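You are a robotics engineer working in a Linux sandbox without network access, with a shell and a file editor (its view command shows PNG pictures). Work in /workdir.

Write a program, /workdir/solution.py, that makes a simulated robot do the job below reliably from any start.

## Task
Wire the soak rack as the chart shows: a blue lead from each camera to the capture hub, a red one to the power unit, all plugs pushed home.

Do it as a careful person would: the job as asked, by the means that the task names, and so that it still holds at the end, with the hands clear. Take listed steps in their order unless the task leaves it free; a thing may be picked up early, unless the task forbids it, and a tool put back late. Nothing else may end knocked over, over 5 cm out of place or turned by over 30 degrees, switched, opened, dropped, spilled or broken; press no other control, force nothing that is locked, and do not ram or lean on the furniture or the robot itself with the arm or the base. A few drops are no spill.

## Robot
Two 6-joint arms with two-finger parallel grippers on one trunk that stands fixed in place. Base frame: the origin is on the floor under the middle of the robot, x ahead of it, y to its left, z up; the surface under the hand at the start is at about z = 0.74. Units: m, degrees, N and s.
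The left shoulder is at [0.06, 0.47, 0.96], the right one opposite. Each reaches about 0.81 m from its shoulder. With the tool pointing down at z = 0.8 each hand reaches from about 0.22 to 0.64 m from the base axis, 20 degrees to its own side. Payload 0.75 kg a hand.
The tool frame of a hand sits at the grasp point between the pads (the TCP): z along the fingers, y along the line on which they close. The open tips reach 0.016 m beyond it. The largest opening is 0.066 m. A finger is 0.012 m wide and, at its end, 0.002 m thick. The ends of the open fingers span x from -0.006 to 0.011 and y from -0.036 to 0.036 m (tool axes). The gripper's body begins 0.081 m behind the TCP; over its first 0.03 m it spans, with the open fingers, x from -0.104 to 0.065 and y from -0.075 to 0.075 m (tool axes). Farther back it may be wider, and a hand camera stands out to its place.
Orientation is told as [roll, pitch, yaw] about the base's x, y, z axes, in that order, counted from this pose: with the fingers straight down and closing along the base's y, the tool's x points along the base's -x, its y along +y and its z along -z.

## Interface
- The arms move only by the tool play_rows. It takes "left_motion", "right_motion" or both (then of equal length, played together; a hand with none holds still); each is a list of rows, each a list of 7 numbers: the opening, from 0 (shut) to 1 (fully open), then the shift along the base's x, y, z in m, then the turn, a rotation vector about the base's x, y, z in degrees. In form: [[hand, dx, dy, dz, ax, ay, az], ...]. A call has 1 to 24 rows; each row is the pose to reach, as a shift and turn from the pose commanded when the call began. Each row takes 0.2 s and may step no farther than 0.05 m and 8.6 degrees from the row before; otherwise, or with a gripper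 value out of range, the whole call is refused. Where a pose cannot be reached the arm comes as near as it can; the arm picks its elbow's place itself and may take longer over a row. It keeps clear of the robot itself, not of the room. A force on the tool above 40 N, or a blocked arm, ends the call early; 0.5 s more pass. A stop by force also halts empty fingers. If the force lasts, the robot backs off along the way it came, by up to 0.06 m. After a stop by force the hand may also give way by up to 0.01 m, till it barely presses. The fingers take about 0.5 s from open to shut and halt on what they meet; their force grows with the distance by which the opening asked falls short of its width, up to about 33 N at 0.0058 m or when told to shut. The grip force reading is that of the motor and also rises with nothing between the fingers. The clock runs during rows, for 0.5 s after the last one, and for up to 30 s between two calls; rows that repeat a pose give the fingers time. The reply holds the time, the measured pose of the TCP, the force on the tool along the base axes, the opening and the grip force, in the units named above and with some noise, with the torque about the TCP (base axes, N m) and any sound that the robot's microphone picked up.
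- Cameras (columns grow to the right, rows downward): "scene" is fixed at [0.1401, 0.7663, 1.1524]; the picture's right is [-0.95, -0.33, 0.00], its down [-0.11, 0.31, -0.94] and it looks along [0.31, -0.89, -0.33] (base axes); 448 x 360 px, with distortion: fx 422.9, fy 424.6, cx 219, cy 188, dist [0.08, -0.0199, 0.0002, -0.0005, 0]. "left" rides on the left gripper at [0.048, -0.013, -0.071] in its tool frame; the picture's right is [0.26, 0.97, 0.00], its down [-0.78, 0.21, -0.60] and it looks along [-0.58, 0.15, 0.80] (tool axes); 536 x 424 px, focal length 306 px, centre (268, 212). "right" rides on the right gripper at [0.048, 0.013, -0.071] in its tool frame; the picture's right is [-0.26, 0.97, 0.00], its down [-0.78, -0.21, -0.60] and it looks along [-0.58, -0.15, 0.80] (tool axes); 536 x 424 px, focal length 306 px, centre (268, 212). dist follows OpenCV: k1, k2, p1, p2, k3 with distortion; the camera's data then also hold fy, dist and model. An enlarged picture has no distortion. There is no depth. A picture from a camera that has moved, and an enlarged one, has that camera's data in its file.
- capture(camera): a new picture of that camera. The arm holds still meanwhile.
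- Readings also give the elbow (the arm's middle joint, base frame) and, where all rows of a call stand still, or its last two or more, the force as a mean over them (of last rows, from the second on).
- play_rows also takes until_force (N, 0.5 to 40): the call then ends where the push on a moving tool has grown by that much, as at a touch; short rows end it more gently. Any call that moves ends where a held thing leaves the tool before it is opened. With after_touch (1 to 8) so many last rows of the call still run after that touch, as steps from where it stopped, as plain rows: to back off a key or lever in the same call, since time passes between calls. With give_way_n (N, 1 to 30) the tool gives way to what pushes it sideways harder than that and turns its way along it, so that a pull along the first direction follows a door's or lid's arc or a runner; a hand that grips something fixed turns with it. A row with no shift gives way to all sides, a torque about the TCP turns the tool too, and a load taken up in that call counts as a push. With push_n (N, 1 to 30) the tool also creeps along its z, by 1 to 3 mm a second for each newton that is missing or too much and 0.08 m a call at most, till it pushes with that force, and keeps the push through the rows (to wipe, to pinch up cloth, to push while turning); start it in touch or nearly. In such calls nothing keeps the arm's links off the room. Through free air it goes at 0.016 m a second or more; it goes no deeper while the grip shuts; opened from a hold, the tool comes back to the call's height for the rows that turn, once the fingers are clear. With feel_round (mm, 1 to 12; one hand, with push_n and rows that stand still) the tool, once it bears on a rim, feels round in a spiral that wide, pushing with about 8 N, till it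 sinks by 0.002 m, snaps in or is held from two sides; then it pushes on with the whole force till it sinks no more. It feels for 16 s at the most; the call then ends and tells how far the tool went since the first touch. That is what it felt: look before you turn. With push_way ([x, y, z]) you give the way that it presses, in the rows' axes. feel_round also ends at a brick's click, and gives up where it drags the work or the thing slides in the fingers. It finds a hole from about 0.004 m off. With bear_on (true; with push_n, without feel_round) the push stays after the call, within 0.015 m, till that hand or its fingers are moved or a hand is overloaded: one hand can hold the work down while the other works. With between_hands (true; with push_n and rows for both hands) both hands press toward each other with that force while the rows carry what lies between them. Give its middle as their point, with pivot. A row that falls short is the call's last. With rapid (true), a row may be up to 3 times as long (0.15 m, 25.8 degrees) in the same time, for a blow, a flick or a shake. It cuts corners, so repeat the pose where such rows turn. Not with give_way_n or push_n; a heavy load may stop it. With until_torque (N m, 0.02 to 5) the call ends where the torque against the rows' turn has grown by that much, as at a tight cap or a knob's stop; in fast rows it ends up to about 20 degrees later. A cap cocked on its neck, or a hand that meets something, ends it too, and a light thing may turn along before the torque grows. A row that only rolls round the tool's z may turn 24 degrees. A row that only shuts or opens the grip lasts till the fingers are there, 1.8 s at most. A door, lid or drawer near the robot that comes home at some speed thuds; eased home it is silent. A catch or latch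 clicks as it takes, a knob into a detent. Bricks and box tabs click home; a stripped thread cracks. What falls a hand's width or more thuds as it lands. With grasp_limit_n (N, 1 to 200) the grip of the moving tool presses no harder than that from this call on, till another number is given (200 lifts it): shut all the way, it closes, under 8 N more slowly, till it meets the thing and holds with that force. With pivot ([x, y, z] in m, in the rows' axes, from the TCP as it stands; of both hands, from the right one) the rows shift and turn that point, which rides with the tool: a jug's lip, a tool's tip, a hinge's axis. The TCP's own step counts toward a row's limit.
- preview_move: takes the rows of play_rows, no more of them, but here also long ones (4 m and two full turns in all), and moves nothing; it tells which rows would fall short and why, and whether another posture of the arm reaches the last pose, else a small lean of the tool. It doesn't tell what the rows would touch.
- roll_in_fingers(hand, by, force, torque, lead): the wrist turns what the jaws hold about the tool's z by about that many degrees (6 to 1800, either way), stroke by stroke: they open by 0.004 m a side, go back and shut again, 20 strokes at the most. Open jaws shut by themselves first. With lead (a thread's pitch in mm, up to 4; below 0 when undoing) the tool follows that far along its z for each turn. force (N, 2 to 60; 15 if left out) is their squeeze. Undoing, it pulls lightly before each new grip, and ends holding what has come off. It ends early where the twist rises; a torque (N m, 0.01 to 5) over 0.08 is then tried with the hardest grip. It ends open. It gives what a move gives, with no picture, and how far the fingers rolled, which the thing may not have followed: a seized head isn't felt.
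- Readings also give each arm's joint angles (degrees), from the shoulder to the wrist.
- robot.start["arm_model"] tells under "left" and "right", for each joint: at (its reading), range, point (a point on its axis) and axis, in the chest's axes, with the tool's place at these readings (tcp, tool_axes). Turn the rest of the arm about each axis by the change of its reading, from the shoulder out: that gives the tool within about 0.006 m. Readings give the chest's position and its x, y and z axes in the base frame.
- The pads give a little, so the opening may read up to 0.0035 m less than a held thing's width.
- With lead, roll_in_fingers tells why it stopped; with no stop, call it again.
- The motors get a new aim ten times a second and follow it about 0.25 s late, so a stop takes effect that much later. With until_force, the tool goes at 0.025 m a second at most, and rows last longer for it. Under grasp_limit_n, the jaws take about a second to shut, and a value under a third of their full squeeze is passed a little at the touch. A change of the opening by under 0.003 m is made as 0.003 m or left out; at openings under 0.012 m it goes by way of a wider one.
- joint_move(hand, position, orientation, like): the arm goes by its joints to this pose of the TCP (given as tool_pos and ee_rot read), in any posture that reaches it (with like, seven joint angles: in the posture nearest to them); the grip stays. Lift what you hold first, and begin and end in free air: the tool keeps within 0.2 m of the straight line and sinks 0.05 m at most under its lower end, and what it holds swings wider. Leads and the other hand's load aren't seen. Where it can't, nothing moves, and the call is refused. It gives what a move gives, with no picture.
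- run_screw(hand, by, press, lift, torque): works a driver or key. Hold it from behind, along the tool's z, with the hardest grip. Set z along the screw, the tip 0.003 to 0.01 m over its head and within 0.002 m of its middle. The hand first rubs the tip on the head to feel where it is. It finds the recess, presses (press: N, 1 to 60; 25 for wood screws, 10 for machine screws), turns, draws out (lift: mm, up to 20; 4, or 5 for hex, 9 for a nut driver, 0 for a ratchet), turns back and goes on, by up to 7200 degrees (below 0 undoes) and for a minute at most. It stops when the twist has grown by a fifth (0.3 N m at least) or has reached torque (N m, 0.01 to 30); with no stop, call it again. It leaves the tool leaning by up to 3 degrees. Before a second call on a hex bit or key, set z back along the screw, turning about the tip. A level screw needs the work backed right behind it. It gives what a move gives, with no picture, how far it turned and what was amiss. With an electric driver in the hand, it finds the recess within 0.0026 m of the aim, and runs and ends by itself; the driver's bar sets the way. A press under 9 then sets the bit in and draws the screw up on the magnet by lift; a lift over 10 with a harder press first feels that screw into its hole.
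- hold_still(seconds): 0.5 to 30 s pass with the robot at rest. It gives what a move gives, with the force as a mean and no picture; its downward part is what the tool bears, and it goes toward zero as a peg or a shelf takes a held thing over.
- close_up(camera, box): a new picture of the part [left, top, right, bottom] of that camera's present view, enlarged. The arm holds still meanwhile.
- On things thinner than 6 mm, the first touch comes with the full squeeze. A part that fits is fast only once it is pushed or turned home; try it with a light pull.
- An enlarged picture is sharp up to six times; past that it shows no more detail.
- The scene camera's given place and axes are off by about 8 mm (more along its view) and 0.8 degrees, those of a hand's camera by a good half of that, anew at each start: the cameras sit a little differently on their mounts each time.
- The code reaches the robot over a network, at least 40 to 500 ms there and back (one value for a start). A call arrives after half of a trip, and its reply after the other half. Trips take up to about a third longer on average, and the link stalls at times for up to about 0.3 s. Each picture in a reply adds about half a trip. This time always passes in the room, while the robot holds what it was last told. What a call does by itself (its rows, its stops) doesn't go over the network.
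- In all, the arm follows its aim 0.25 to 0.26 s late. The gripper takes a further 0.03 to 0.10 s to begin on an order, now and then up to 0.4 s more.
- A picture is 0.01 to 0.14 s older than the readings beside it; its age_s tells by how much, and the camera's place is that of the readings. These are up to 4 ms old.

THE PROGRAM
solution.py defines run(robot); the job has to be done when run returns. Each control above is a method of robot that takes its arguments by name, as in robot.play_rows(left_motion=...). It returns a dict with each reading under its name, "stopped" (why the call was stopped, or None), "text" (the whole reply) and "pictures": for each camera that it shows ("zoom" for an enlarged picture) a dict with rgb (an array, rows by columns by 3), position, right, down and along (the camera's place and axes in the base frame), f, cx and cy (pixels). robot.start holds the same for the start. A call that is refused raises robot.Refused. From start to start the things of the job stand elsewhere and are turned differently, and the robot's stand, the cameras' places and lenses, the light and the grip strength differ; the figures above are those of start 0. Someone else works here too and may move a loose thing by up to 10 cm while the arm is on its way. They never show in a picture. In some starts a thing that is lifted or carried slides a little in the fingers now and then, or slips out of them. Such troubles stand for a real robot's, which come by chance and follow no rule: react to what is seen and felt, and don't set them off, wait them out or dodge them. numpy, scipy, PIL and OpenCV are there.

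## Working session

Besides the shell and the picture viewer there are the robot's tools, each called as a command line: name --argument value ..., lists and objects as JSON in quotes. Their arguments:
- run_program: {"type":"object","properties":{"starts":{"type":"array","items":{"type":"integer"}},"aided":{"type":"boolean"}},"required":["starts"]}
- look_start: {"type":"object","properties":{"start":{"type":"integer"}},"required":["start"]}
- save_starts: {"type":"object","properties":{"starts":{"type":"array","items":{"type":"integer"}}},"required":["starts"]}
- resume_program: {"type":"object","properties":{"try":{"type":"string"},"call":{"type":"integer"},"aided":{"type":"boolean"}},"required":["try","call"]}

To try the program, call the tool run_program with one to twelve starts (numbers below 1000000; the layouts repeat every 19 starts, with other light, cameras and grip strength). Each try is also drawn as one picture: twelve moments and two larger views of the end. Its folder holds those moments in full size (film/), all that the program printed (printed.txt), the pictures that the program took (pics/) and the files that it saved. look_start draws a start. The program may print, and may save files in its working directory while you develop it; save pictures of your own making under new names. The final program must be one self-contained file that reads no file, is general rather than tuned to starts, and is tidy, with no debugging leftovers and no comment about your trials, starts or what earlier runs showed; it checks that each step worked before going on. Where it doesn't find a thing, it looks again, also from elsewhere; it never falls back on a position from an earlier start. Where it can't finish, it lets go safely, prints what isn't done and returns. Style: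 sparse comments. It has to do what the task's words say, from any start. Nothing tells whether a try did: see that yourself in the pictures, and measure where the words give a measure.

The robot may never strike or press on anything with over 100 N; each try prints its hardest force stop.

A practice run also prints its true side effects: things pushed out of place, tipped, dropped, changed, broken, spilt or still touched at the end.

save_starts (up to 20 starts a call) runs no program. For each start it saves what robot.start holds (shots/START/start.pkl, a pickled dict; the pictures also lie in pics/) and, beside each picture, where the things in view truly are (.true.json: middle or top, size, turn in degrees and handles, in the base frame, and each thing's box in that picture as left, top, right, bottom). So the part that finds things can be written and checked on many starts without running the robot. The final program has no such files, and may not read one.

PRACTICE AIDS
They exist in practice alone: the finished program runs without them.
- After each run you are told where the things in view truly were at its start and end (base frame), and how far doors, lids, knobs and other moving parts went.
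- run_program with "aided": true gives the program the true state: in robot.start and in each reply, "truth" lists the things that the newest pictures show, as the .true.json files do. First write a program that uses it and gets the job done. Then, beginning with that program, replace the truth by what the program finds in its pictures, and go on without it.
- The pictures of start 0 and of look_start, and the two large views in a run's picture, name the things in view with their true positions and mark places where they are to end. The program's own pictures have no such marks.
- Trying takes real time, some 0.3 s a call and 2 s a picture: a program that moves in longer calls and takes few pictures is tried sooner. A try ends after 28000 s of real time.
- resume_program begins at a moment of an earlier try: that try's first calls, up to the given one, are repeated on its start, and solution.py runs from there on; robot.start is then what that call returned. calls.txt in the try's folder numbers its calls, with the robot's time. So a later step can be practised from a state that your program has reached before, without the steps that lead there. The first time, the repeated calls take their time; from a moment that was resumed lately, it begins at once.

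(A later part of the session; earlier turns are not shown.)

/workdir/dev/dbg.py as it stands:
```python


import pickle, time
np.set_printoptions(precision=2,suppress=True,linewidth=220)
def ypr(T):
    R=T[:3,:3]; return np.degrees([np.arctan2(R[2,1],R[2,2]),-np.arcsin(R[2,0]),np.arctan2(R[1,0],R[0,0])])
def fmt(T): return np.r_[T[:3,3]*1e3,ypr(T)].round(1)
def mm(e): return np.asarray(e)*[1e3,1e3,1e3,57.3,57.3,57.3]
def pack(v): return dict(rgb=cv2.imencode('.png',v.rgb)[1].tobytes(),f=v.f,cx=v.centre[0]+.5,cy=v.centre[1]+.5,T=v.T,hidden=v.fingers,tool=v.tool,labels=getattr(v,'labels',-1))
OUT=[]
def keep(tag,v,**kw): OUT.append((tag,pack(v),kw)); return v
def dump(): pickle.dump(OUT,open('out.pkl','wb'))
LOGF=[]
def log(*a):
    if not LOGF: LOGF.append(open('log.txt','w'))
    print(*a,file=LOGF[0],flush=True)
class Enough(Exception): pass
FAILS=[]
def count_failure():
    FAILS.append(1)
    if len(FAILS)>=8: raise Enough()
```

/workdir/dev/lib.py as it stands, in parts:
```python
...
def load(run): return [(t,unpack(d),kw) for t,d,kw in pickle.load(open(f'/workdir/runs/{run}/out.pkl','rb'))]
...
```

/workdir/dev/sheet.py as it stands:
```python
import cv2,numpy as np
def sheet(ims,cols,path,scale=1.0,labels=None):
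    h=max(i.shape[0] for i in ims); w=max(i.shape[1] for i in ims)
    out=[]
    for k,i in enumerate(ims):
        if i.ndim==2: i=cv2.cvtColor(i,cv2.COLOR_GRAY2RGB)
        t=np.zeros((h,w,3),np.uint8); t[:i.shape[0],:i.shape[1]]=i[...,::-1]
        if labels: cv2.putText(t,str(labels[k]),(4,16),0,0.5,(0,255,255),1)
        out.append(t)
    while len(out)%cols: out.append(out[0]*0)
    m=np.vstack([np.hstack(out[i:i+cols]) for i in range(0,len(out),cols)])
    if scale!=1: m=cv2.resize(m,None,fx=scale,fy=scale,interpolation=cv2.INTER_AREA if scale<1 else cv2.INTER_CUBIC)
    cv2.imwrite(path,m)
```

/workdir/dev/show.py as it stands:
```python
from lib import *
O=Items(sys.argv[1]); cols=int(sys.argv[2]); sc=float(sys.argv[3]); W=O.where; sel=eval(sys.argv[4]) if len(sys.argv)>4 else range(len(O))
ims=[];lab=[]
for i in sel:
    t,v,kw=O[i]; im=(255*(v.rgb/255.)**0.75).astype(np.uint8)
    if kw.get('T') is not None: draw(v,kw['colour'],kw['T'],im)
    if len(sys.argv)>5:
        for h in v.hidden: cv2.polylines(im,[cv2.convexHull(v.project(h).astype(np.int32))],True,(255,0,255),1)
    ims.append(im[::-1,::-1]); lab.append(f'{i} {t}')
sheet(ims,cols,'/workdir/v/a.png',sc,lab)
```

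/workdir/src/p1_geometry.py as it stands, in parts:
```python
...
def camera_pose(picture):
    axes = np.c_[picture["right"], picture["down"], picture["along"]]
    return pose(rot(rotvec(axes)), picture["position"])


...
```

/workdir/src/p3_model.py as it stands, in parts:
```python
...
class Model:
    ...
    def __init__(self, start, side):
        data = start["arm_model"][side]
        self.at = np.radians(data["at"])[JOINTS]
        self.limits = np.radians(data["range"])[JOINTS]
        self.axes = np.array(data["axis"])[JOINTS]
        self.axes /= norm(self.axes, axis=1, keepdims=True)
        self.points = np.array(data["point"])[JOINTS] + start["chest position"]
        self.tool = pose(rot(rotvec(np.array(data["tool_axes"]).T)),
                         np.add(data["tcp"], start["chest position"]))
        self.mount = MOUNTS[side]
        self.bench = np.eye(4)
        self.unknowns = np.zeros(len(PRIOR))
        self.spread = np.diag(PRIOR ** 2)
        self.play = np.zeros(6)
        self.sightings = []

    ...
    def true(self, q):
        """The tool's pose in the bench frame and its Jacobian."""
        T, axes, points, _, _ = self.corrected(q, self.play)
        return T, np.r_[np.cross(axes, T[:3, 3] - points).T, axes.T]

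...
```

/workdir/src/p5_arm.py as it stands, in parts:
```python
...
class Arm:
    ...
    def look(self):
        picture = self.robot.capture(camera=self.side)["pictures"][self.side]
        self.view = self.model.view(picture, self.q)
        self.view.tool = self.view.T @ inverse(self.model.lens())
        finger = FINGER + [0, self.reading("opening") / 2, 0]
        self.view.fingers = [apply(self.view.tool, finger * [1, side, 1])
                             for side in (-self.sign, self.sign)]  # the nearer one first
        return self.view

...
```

View /workdir/v/a.png

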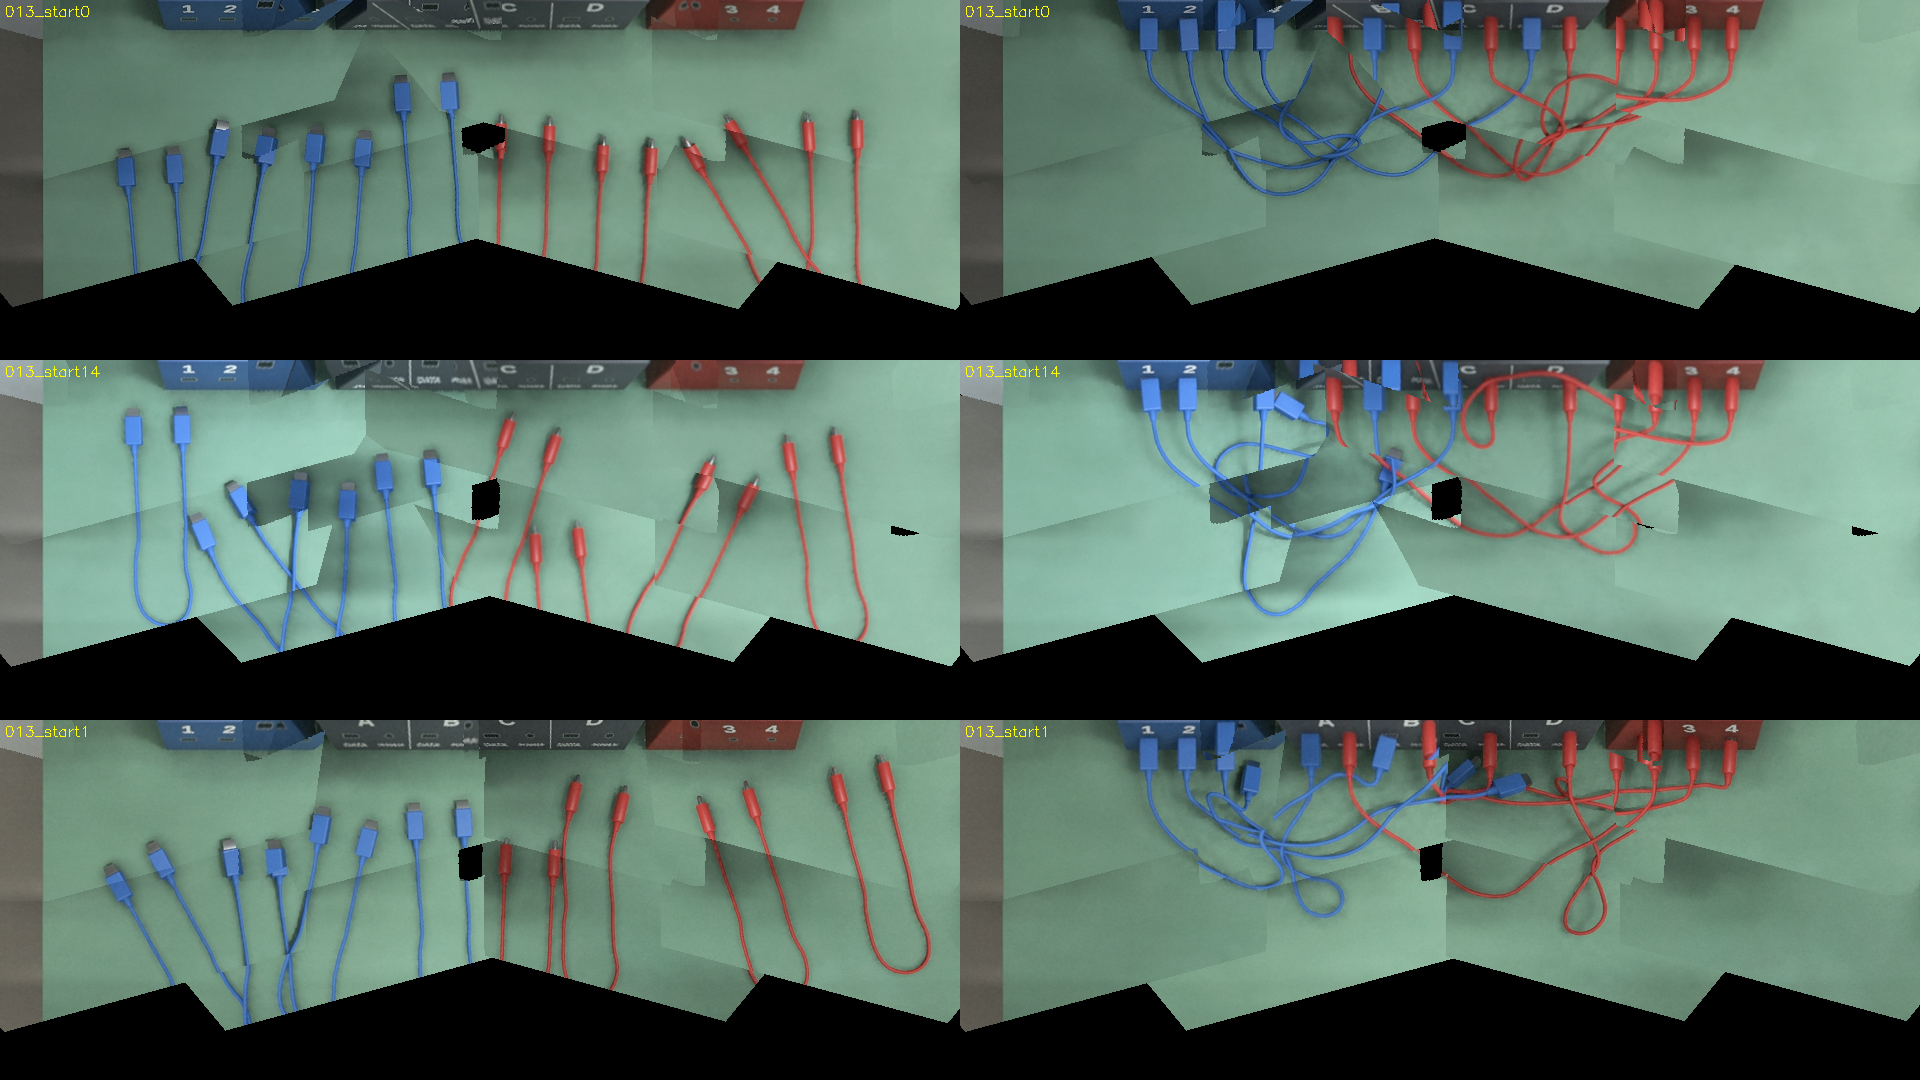

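```bash
cd /workdir; grep -v "step\|push \|  at \|hover\|close \|grip \|lined" runs/013_start1/log.txt | cut -c1-150 | sed 's/labels.*tip/tip/' | sed -n 3,125p
```

```text
red plug for power unit port 4 [ -39.9 -267.4    5.8   -0.1    0.1   17.6] -0.291
red plug for camera C [ -54.5 -221.5    5.7   -0.3    0.2   17.7] -0.052
red plug for camera B [-33.8 -95.8   5.7  -0.1   0.4 -12.5] 0.018
red plug for power unit port 3 [ -44.4 -142.8    5.7   -0.1    0.4  -12.5] -0.257
blue plug for hub port 2 [-65.2 157.    4.7   0.1   0.6 -10.2] 0.257
blue plug for camera C [-79.1 109.5   4.9  -0.1   0.2 -14.4] -0.018
blue plug for hub port 1 [-98.3 250.9   4.8  -0.2  -0.5   8.7] 0.291
blue plug for camera B [-98.6 204.8   4.8  -0.   -0.9   4.9] 0.052
blue plug for hub port 3 [-123.9  367.7    4.5    1.9    0.6   28.8] 0.223
blue plug for camera A [-100.9  324.7    4.6   -1.1    0.6   28. ] 0.122
blue plug for camera D [-58.8  17.5   4.5  -3.    0.1   2.5] -0.088
blue plug for hub port 4 [-61.5  65.7   4.7   0.3   0.5   3.1] 0.189
red plug for power unit port 2 [ -13.5 -401.3    5.7   -0.3    0.2   14.3] -0.223
red plug for camera D [ -25.3 -354.7    5.7   -0.3    0.1   14. ] -0.122
red plug for camera A [-96.5 -26.1   5.7  -0.1   0.4  -3. ] 0.088
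red plug for power unit port 1 [-99.2 -74.4   5.9  -0.    0.1  -3.8] -0.189
== red plug for power unit port 4 [ -39.9 -267.4    5.8   -0.1    0.1   17.6] t 84.2 pic 8
  plan ('right', -22)
  held [0.2 0.5 1.1 0.  0.5 1.3] 0.84 tip in plug [-13.92  -0.24  -4.84]
       ['heard: snap']
  home [ 0.3  0.   0.2  0.1 -0.3 -0.4] 1.0
== red plug for camera C [ -54.3 -221.4    5.4   -0.5    0.2   17.7] t 138.4 pic 13
  plan ('right', -22)
  held [-0.1  0.1 -0.8 -0.   0.9  0.6] 0.93 tip in plug [-13.85   0.04  -2.45]
       ['heard: snap']
  home [ 0.4  0.1  0.2  0.  -0.3  0.2] 1.0
== red plug for camera B [-33.8 -95.8   5.7  -0.1   0.4 -12.5] t 182.5 pic 18
  plan ('right', -30)
  held [0.9 0.2 0.4 0.  0.6 0.6] 0.93 tip in plug [-15.46  -0.01  -2.64]
  held [ 0.1  0.1  0.  -0.  -0.1  0.2] 0.91 tip in plug [-15.54  -0.02  -2.63]
  held [ 1.2  0.5 -2.6  0.1  3.   1.2] 0.98 tip in plug [-16.68  -0.14  -0.89]
       ['heard: snap']
  home [ 0.4 -0.4  0.2  0.2 -0.3  4.5] 0.99
== red plug for power unit port 3 [ -44.8 -143.1    5.2    0.    -0.   -12.9] t 246.9 pic 25
  moved red plug for power unit port 3 [ -44.8 -143.1    5.2    0.    -0.   -12.9] [ -61.1 -158.     5.1   -0.8   -0.2  -64.5] 1.0
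  plan ('right', -22)
  held [ 0.7  0.1  2.  -0.   1.2  0.4] 0.88 tip in plug [-14.95   0.01  -5.84]
       ['heard: snap']
  home [ 0.6  0.   0.3  0.  -0.2  0.1] 1.0
== blue plug for hub port 2 [-65.2 157.    4.7   0.1   0.6 -10.2] t 296.9 pic 30
  plan ('left', -22)
  held [-1.2  0.2  0.  -0.2  1.  -0.1] 0.96 tip in plug [-12.39  -0.21  -1.41]
       ['heard: snap']
  home [ 0.3 -0.1 -0.1  0.1  0.1 -0.1] 1.0
== blue plug for camera C [-78.9 108.7   3.7  -7.4  -0.7 -15.1] t 345.5 pic 35
  plan None
  relay left -20 0 [-181.   36.    5.    0.   -0.    0.]
== blue plug for camera C [-181.   36.    5.    0.   -0.    0.] t 396.0 pic 38
  moved blue plug for camera C [-181.   36.    5.    0.   -0.    0.] [-176.1   27.     3.9    0.     0.3  -28.4] 1.0
  plan ('right', -22)
  held [ 0.6  0.   0.2 -0.   0.3  0.3] 0.94 tip in plug [-15.38   0.02  -3.51]
  held [ 0.3  0.  -0.1 -0.  -0.4  0.3] 0.99 tip in plug [-15.67   0.07  -3.28]
       ['heard: snap']
  home [ 0.7 -0.2 -0.2  1.7  0.7 -0.1] 1.0
== blue plug for hub port 1 [-98.3 250.7   4.5   0.2   1.    8.9] t 471.4 pic 44
  moved blue plug for camera B [-98.4 204.9   4.4  -0.1  -1.3   4.9] [-90.6 193.7   4.   -3.6   1.1  18.8] 0.7
  plan ('left', -22)
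  held [-0.8  0.1  0.6 -0.1 -0.3 -0.5] 0.95 tip in plug [-12.67  -0.17  -2.13]
       ['heard: snap']
  home [ 0.2 -0.1 -0.  -0.3  0.2  0. ] 1.0
== blue plug for camera B [-90.6 193.7   4.   -3.6   1.1  18.8] t 519.6 pic 49
  moved blue plug for camera B [-90.6 193.7   4.   -3.6   1.1  18.8] [-84.9 175.5   4.2   2.4  -0.4  -8.1] 0.96
  plan ('left', -22)
  held [-1.2  0.2  0.3  0.2 -0.3 -0.2] 1.0 tip in plug [-12.76  -0.26  -2.74]
  held [-0.1  0.   0.2  0.  -0.6  0.2] 0.99 tip in plug [-12.69  -0.22  -2.83]
  held [ 0.1  0.1 -0.1 -0.  -0.2 -0. ] 0.98 tip in plug [-12.85  -0.29  -2.69]
  held [ 0.1  0.  -0.   0.  -0.2 -0. ] 0.96 tip in plug [-12.93  -0.31  -2.64]
  held [-0.4  0.1  1.1 -0.1 -3.7  0.3] 0.99 tip in plug [-12.78  -0.29  -2.97]
  held [-0.3 -0.1  0.1 -0.2  0.5 -0. ] 1.0 tip in plug [-12.45  -0.17  -3.21]
       ['heard: snap']
  home [ 0.5  0.2 -0.1 -1.7  0.4 -0.4] 1.0
== blue plug for hub port 3 [-123.7  367.4    4.5   -0.4    0.7   28.4] t 639.2 pic 59
  plan ('left', -18)
  held [-0.4  0.3  0.4 -0.  -0.3  0.1] 0.99 tip in plug [-13.84  -0.26  -2.43]
       ['heard: snap']
  home [ 0.4 -0.1 -0.1 -0.4  0.2 -0. ] 1.0
== blue plug for camera A [-100.5  324.4    3.7   -5.9   -0.4   27.9] t 682.7 pic 64
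  plan ('left', -22)
  held [0.2 0.4 0.9 0.4 0.2 0.5] 1.0 tip in plug [-14.13  -0.25  -2.21]
  held [-0.  -0.  -0.   0.2 -0.  -0.2] 1.0 tip in plug [-14.13  -0.28  -2.2 ]
  held [-0.  -0.   0.3 -0.2 -1.  -0.1] 1.0 tip in plug [-14.17  -0.28  -2.22]
       ['heard: snap']
  home [ 0.5  0.1 -0.1 -1.2  0.3 -0.1] 1.0
== blue plug for camera D [-58.5  17.9   4.4  -1.2   0.4   2.4] t 763.5 pic 71
  plan ('right', -34)
       ['heard: pop']
  held [ 1.2  0.3 -1.8  0.7  0.7  1.7] 0.86 tip in plug [-11.73   0.11   3.12]
  held [ 0.4 -0.2 -0.2 -0.3 -0.5 -0.2] 0.85 tip in plug [-12.11   0.21   3.39]
       ['heard: pop, snap']
  home [ 1.  -0.3 -0.2  1.3  0.8  0.2] 0.83
== blue plug for hub port 4 [-61.4  66.6   4.1   2.3   0.7   4.1] t 837.4 pic 77
  plan ('left', -22)
  held [-1.4  0.2  0.3  0.3  1.   0.9] 0.71 tip in plug [-10.41  -0.01  -1.77]
       ['heard: snap']
  home [ 0.3  0.  -0.  -1.2  0.2  0. ] 1.0
== red plug for power unit port 2 [ -13.5 -400.9    5.9    0.1    0.    15.2] t 891.4 pic 82
  plan ('right', -22)
  held [ 0.3  0.3  2.3 -0.1 -3.7  0.9] 0.79 tip in plug [-14.19  -0.07  -3.84]
  held [-0.6  0.3  0.2 -0.1  1.9  0.2] 0.89 tip in plug [-13.41  -0.35  -4.48]
       ['heard: snap']
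  home [ 0.1  0.   0.3 -0.  -0.4 -0.3] 0.98
== red plug for camera D [ -25.3 -353.9    5.4    0.2   -0.1   14.3] t 947.4 pic 88
  moved red plug for camera D [ -25.3 -353.9    5.4    0.2   -0.1   14.3] [ -29.8 -361.5    5.4    0.1   -0.2  -36.8] 1.0
  plan ('right', -22)
  held [ 0.7  0.1  0.4 -0.  -0.3  0.3] 0.89 tip in plug [-14.54   0.01  -3.94]
       ['heard: snap']
  home [ 0.8  0.1  0.2  0.1 -0.2  0.1] 1.0
== red plug for camera A [-96.3 -29.9   5.4   0.2   0.5   2.3] t 995.8 pic 93
  plan ('left', -30)
  held [ 0.1 -0.1  0.1 -0.  -0.2 -0.5] 0.94 tip in plug [-18.06  -0.02  -2.34]
       ['heard: snap']
  home [ 0.8 -0.1  0.3  0.2 -0.3 -0.1] 1.0
== red plug for power unit port 1 [-95.6 -69.9   5.2  -0.5   0.6  -7.7] t 1049.1 pic 98
  plan ('right', -22)
  held [ 0.1  0.3  0.2 -0.1  0.1  0.4] 0.88 tip in plug [-14.31  -0.21  -3.99]
       ['heard: snap']
  home [ 0.1  0.1  0.3  0.1 -0.5 -0.1] 0.96
  home [-2.9  0.5 -0.1  0.5 -0.1 -4.6] 0.99
  home [ 0.6 -0.1 -0.1  0.  -0.1 -0.4] 0.98
  home [ 0.4 -0.  -0.1 -0.  -0.1 -0.5] 0.98
  home [ 0.4 -0.1 -0.3  0.  -0.1 -0.3] 0.98
  home [ 0.8  0.   0.   0.1 -0.1 -0.1] 0.94
  home [ 0.3 -0.2 -0.1  1.   0.2 -0.7] 1.0
```

```bash
cd /workdir; python3 dev/show.py 013_start1 5 0.72 "W('over')[:20]"
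```

```text
(no output)
```

View /workdir/v/a.png

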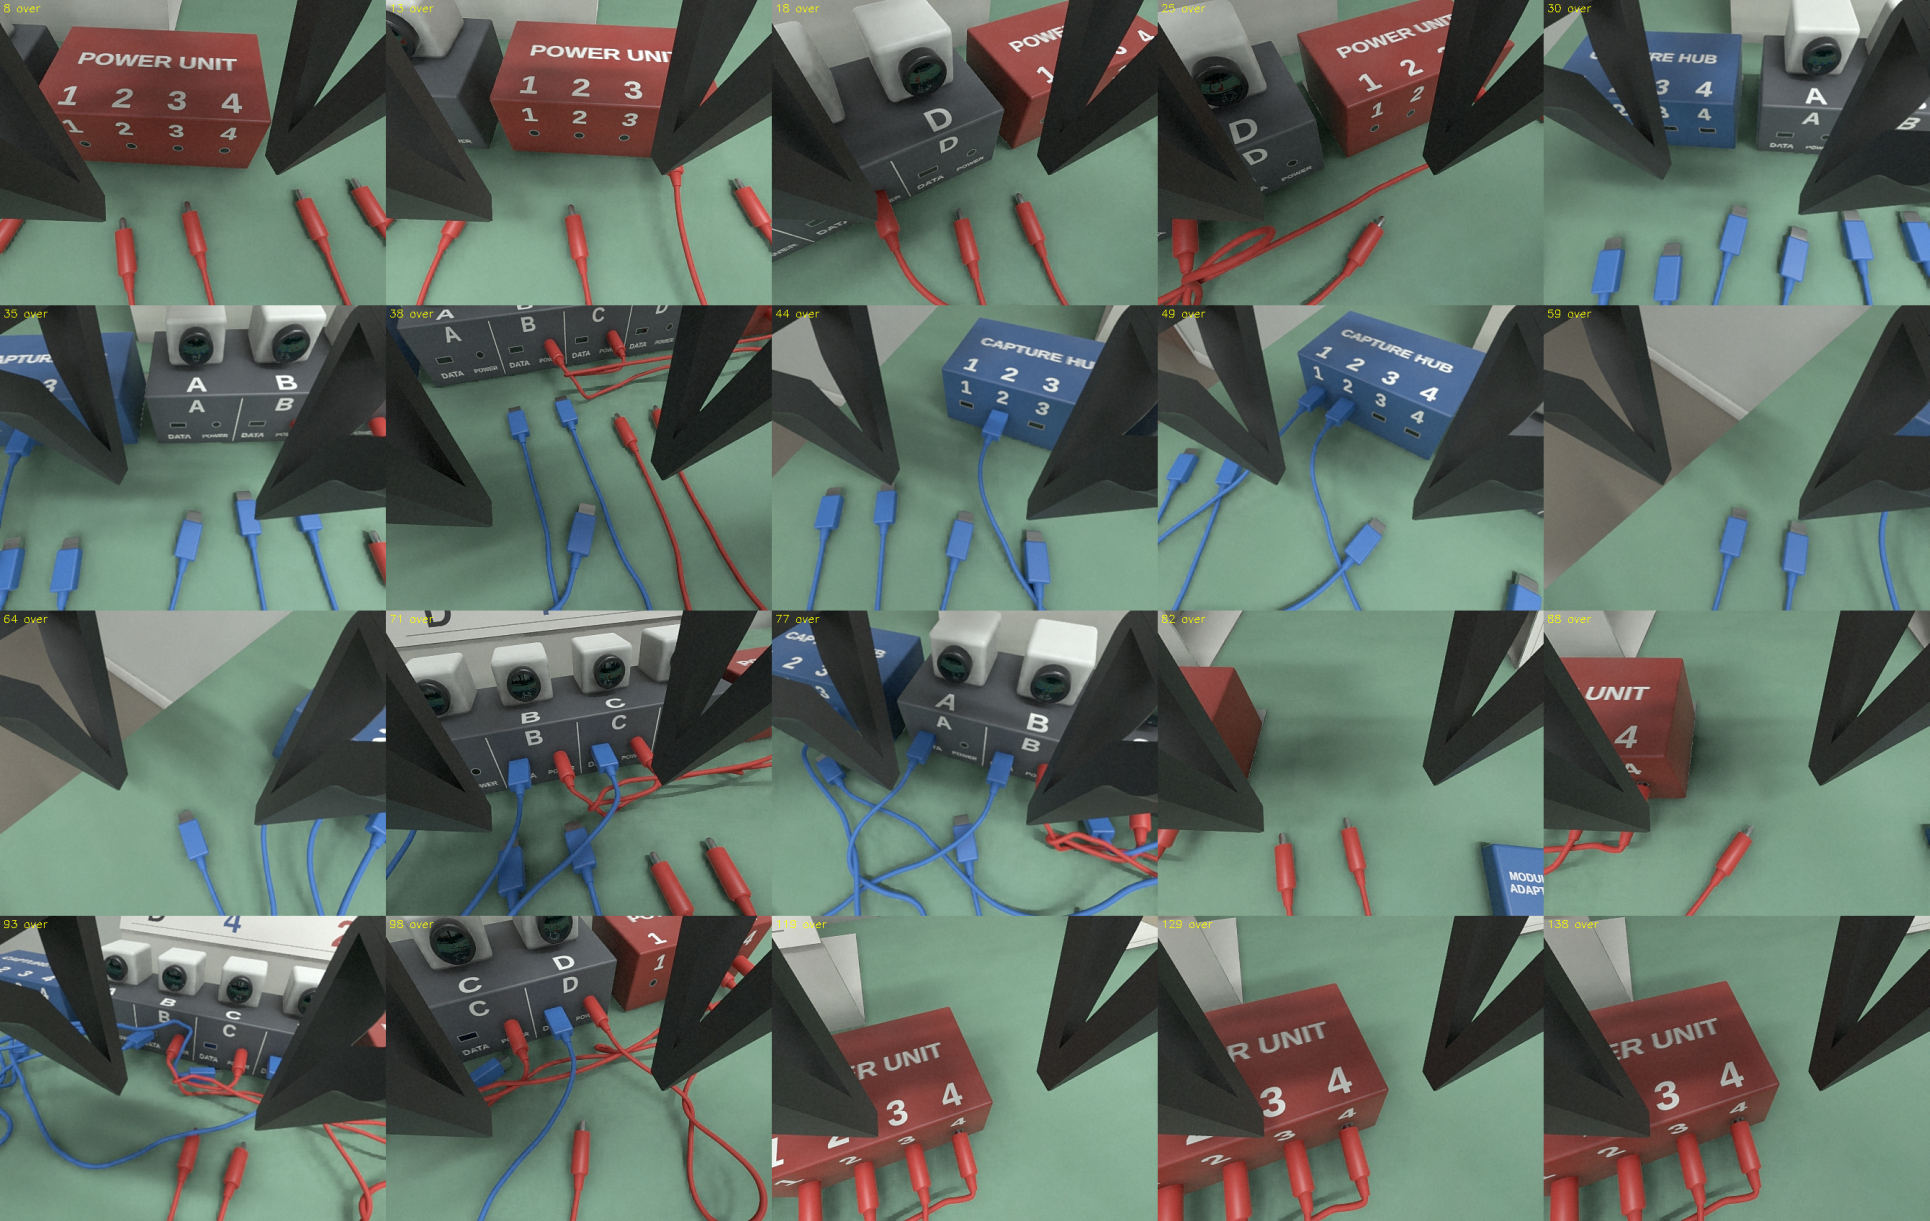

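View /workdir/runs/013_start14/film.png

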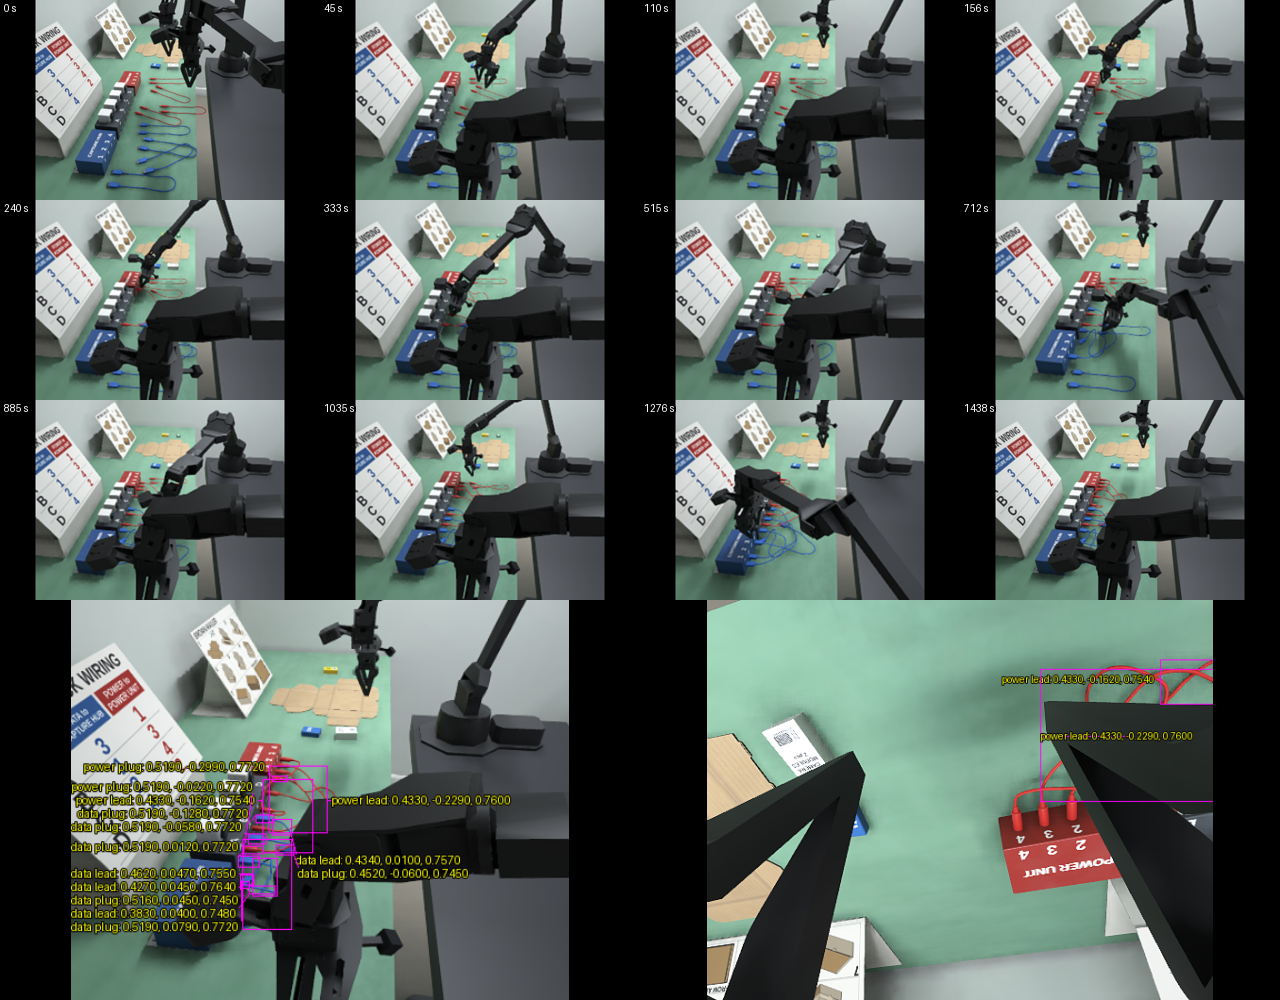

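```bash
cd /workdir; python3 - <<'E'
import json,glob,numpy as np
for s in range(19):
    th={}
    for f in sorted(glob.glob(f'shots/{s}/pics/*scene.true.json')):
        T=json.load(open(f))['things']
        L=[t for t in T if t['name'].endswith('lead')]; P=[t for t in T if t['name'].endswith('plug')]
        O=[(t['name'],t['centre']) for t in T if not t['name'].endswith(('lead','plug'))]
        rack=[t for t in T if 'rack' in t['name']]
        print(s,len(L),len(P),'minx',min(min(c[0] for c in t['corners']) for t in L),'minz',min(min(c[2] for c in t['corners']) for t in L),'plug x',sorted(int(1000*(t['centre'][0]-.519)) for t in P)[::2])
        if s in(0,1): print(O)
E
grep -n "pop" runs/013_start*/log.txt
```

```text
0 6 10 minx 0.205 minz 0.741 plug x [-129, -110, -105, -95, -54]
[]
1 6 10 minx 0.231 minz 0.742 plug x [-122, -100, -99, -79, -62]
[]
2 6 10 minx 0.204 minz 0.741 plug x [-130, -68, -63, -51, -45]
3 6 10 minx 0.221 minz 0.742 plug x [-129, -60, -47, -37, -24]
4 6 10 minx 0.228 minz 0.742 plug x [-99, -87, -72, -43, -37]
5 6 10 minx 0.192 minz 0.741 plug x [-150, -70, -55, -42, -38]
6 6 10 minx 0.199 minz 0.741 plug x [-119, -74, -49, -41, -26]
7 6 10 minx 0.228 minz 0.742 plug x [-140, -83, -70, -51, -42]
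8 6 10 minx 0.244 minz 0.742 plug x [-90, -82, -66, -50, -49]
9 6 10 minx 0.255 minz 0.742 plug x [-81, -59, -51, -40, -32]
10 6 10 minx 0.2 minz 0.741 plug x [-156, -105, -99, -46, -34]
11 6 10 minx 0.217 minz 0.742 plug x [-134, -77, -47, -37, -27]
12 6 10 minx 0.223 minz 0.742 plug x [-144, -98, -79, -70, -60]
13 6 10 minx 0.199 minz 0.741 plug x [-137, -70, -63, -57, -45]
14 6 10 minx 0.189 minz 0.74 plug x [-131, -99, -73, -46, -27]
15 6 10 minx 0.224 minz 0.742 plug x [-111, -104, -88, -80, -64]
16 6 10 minx 0.215 minz 0.742 plug x [-107, -95, -68, -48, -44]
17 6 10 minx 0.199 minz 0.741 plug x [-139, -95, -80, -60, -42]
18 6 10 minx 0.197 minz 0.741 plug x [-140, -121, -59, -43, -37]
runs/013_start0/log.txt:256:       ['heard: pop']
runs/013_start1/log.txt:322:       ['heard: pop']
runs/013_start1/log.txt:345:       ['heard: pop, snap']
runs/013_start1/log.txt:491:       ['heard: pop']
runs/013_start1/log.txt:501:       ['heard: pop']
runs/013_start14/log.txt:223:       ['heard: pop']
```

```bash
cd /workdir; cat > dev/t13.py <<'E'
from lib import *
import json
ims=[]
for s in (14,5):
    S=pickle.load(open(f'/workdir/shots/{s}/start.pkl','rb')); p=S['pictures']['scene']; T=camera_pose(p)
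    K=np.array([[p['f'],0,p['cx']],[0,p.get('fy',p['f']),p['cy']],[0,0,1]]); D=np.array(p.get('dist',[0]*5),float)
    im=cv2.resize((255*(p['rgb']/255.)**.6).astype(np.uint8),None,fx=2.1,fy=2.1,interpolation=cv2.INTER_CUBIC)
    def pr(P):
        c=(np.array(P,float)-T[:3,3])@T[:3,:3]; return (cv2.projectPoints(c,np.zeros(3),np.zeros(3),K,D)[0][:,0]*2.1).astype(np.int32)
    for x,z,col in ((0.2,.74,(255,255,0)),(0.15,.74,(0,255,255)),(0.15,.88,(255,0,255))):
        cv2.polylines(im,[pr([[x,y,z] for y in np.linspace(-.6,.3,10)])],False,col,1)
    for z in (.74,.8,.86,.9,.96): cv2.putText(im,str(z),tuple(pr([[.06,-.47,z]])[0].tolist()),0,.4,(255,255,0)); cv2.circle(im,tuple(pr([[.06,-.47,z]])[0].tolist()),2,(255,0,0),-1)
    ims.append(im)
    print(S['arm_model']['right']['point'][:3],S['chest position'],S['arm_model']['right']['range'])
sheet(ims,2,'/workdir/v/a.png',1,['14','5'])
E
python3 dev/t13.py
```

```text
[[0.06, -0.47, -0.048], [0.06, -0.47, 0.0], [0.06, -0.47, 0.0]] [0.0001, -0.0001, 0.96] [[-175.0, 175.0], [-104.0, 70.0], [0.0, 0.0], [2.0, 178.0], [-175.0, 175.0], [-105.0, 126.0], [-175.0, 175.0]]
[[0.06, -0.47, -0.048], [0.06, -0.47, 0.0], [0.06, -0.47, 0.0]] [-0.0001, -0.0001, 0.9599] [[-175.0, 175.0], [-104.0, 70.0], [0.0, 0.0], [2.0, 178.0], [-175.0, 175.0], [-105.0, 126.0], [-175.0, 175.0]]
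```

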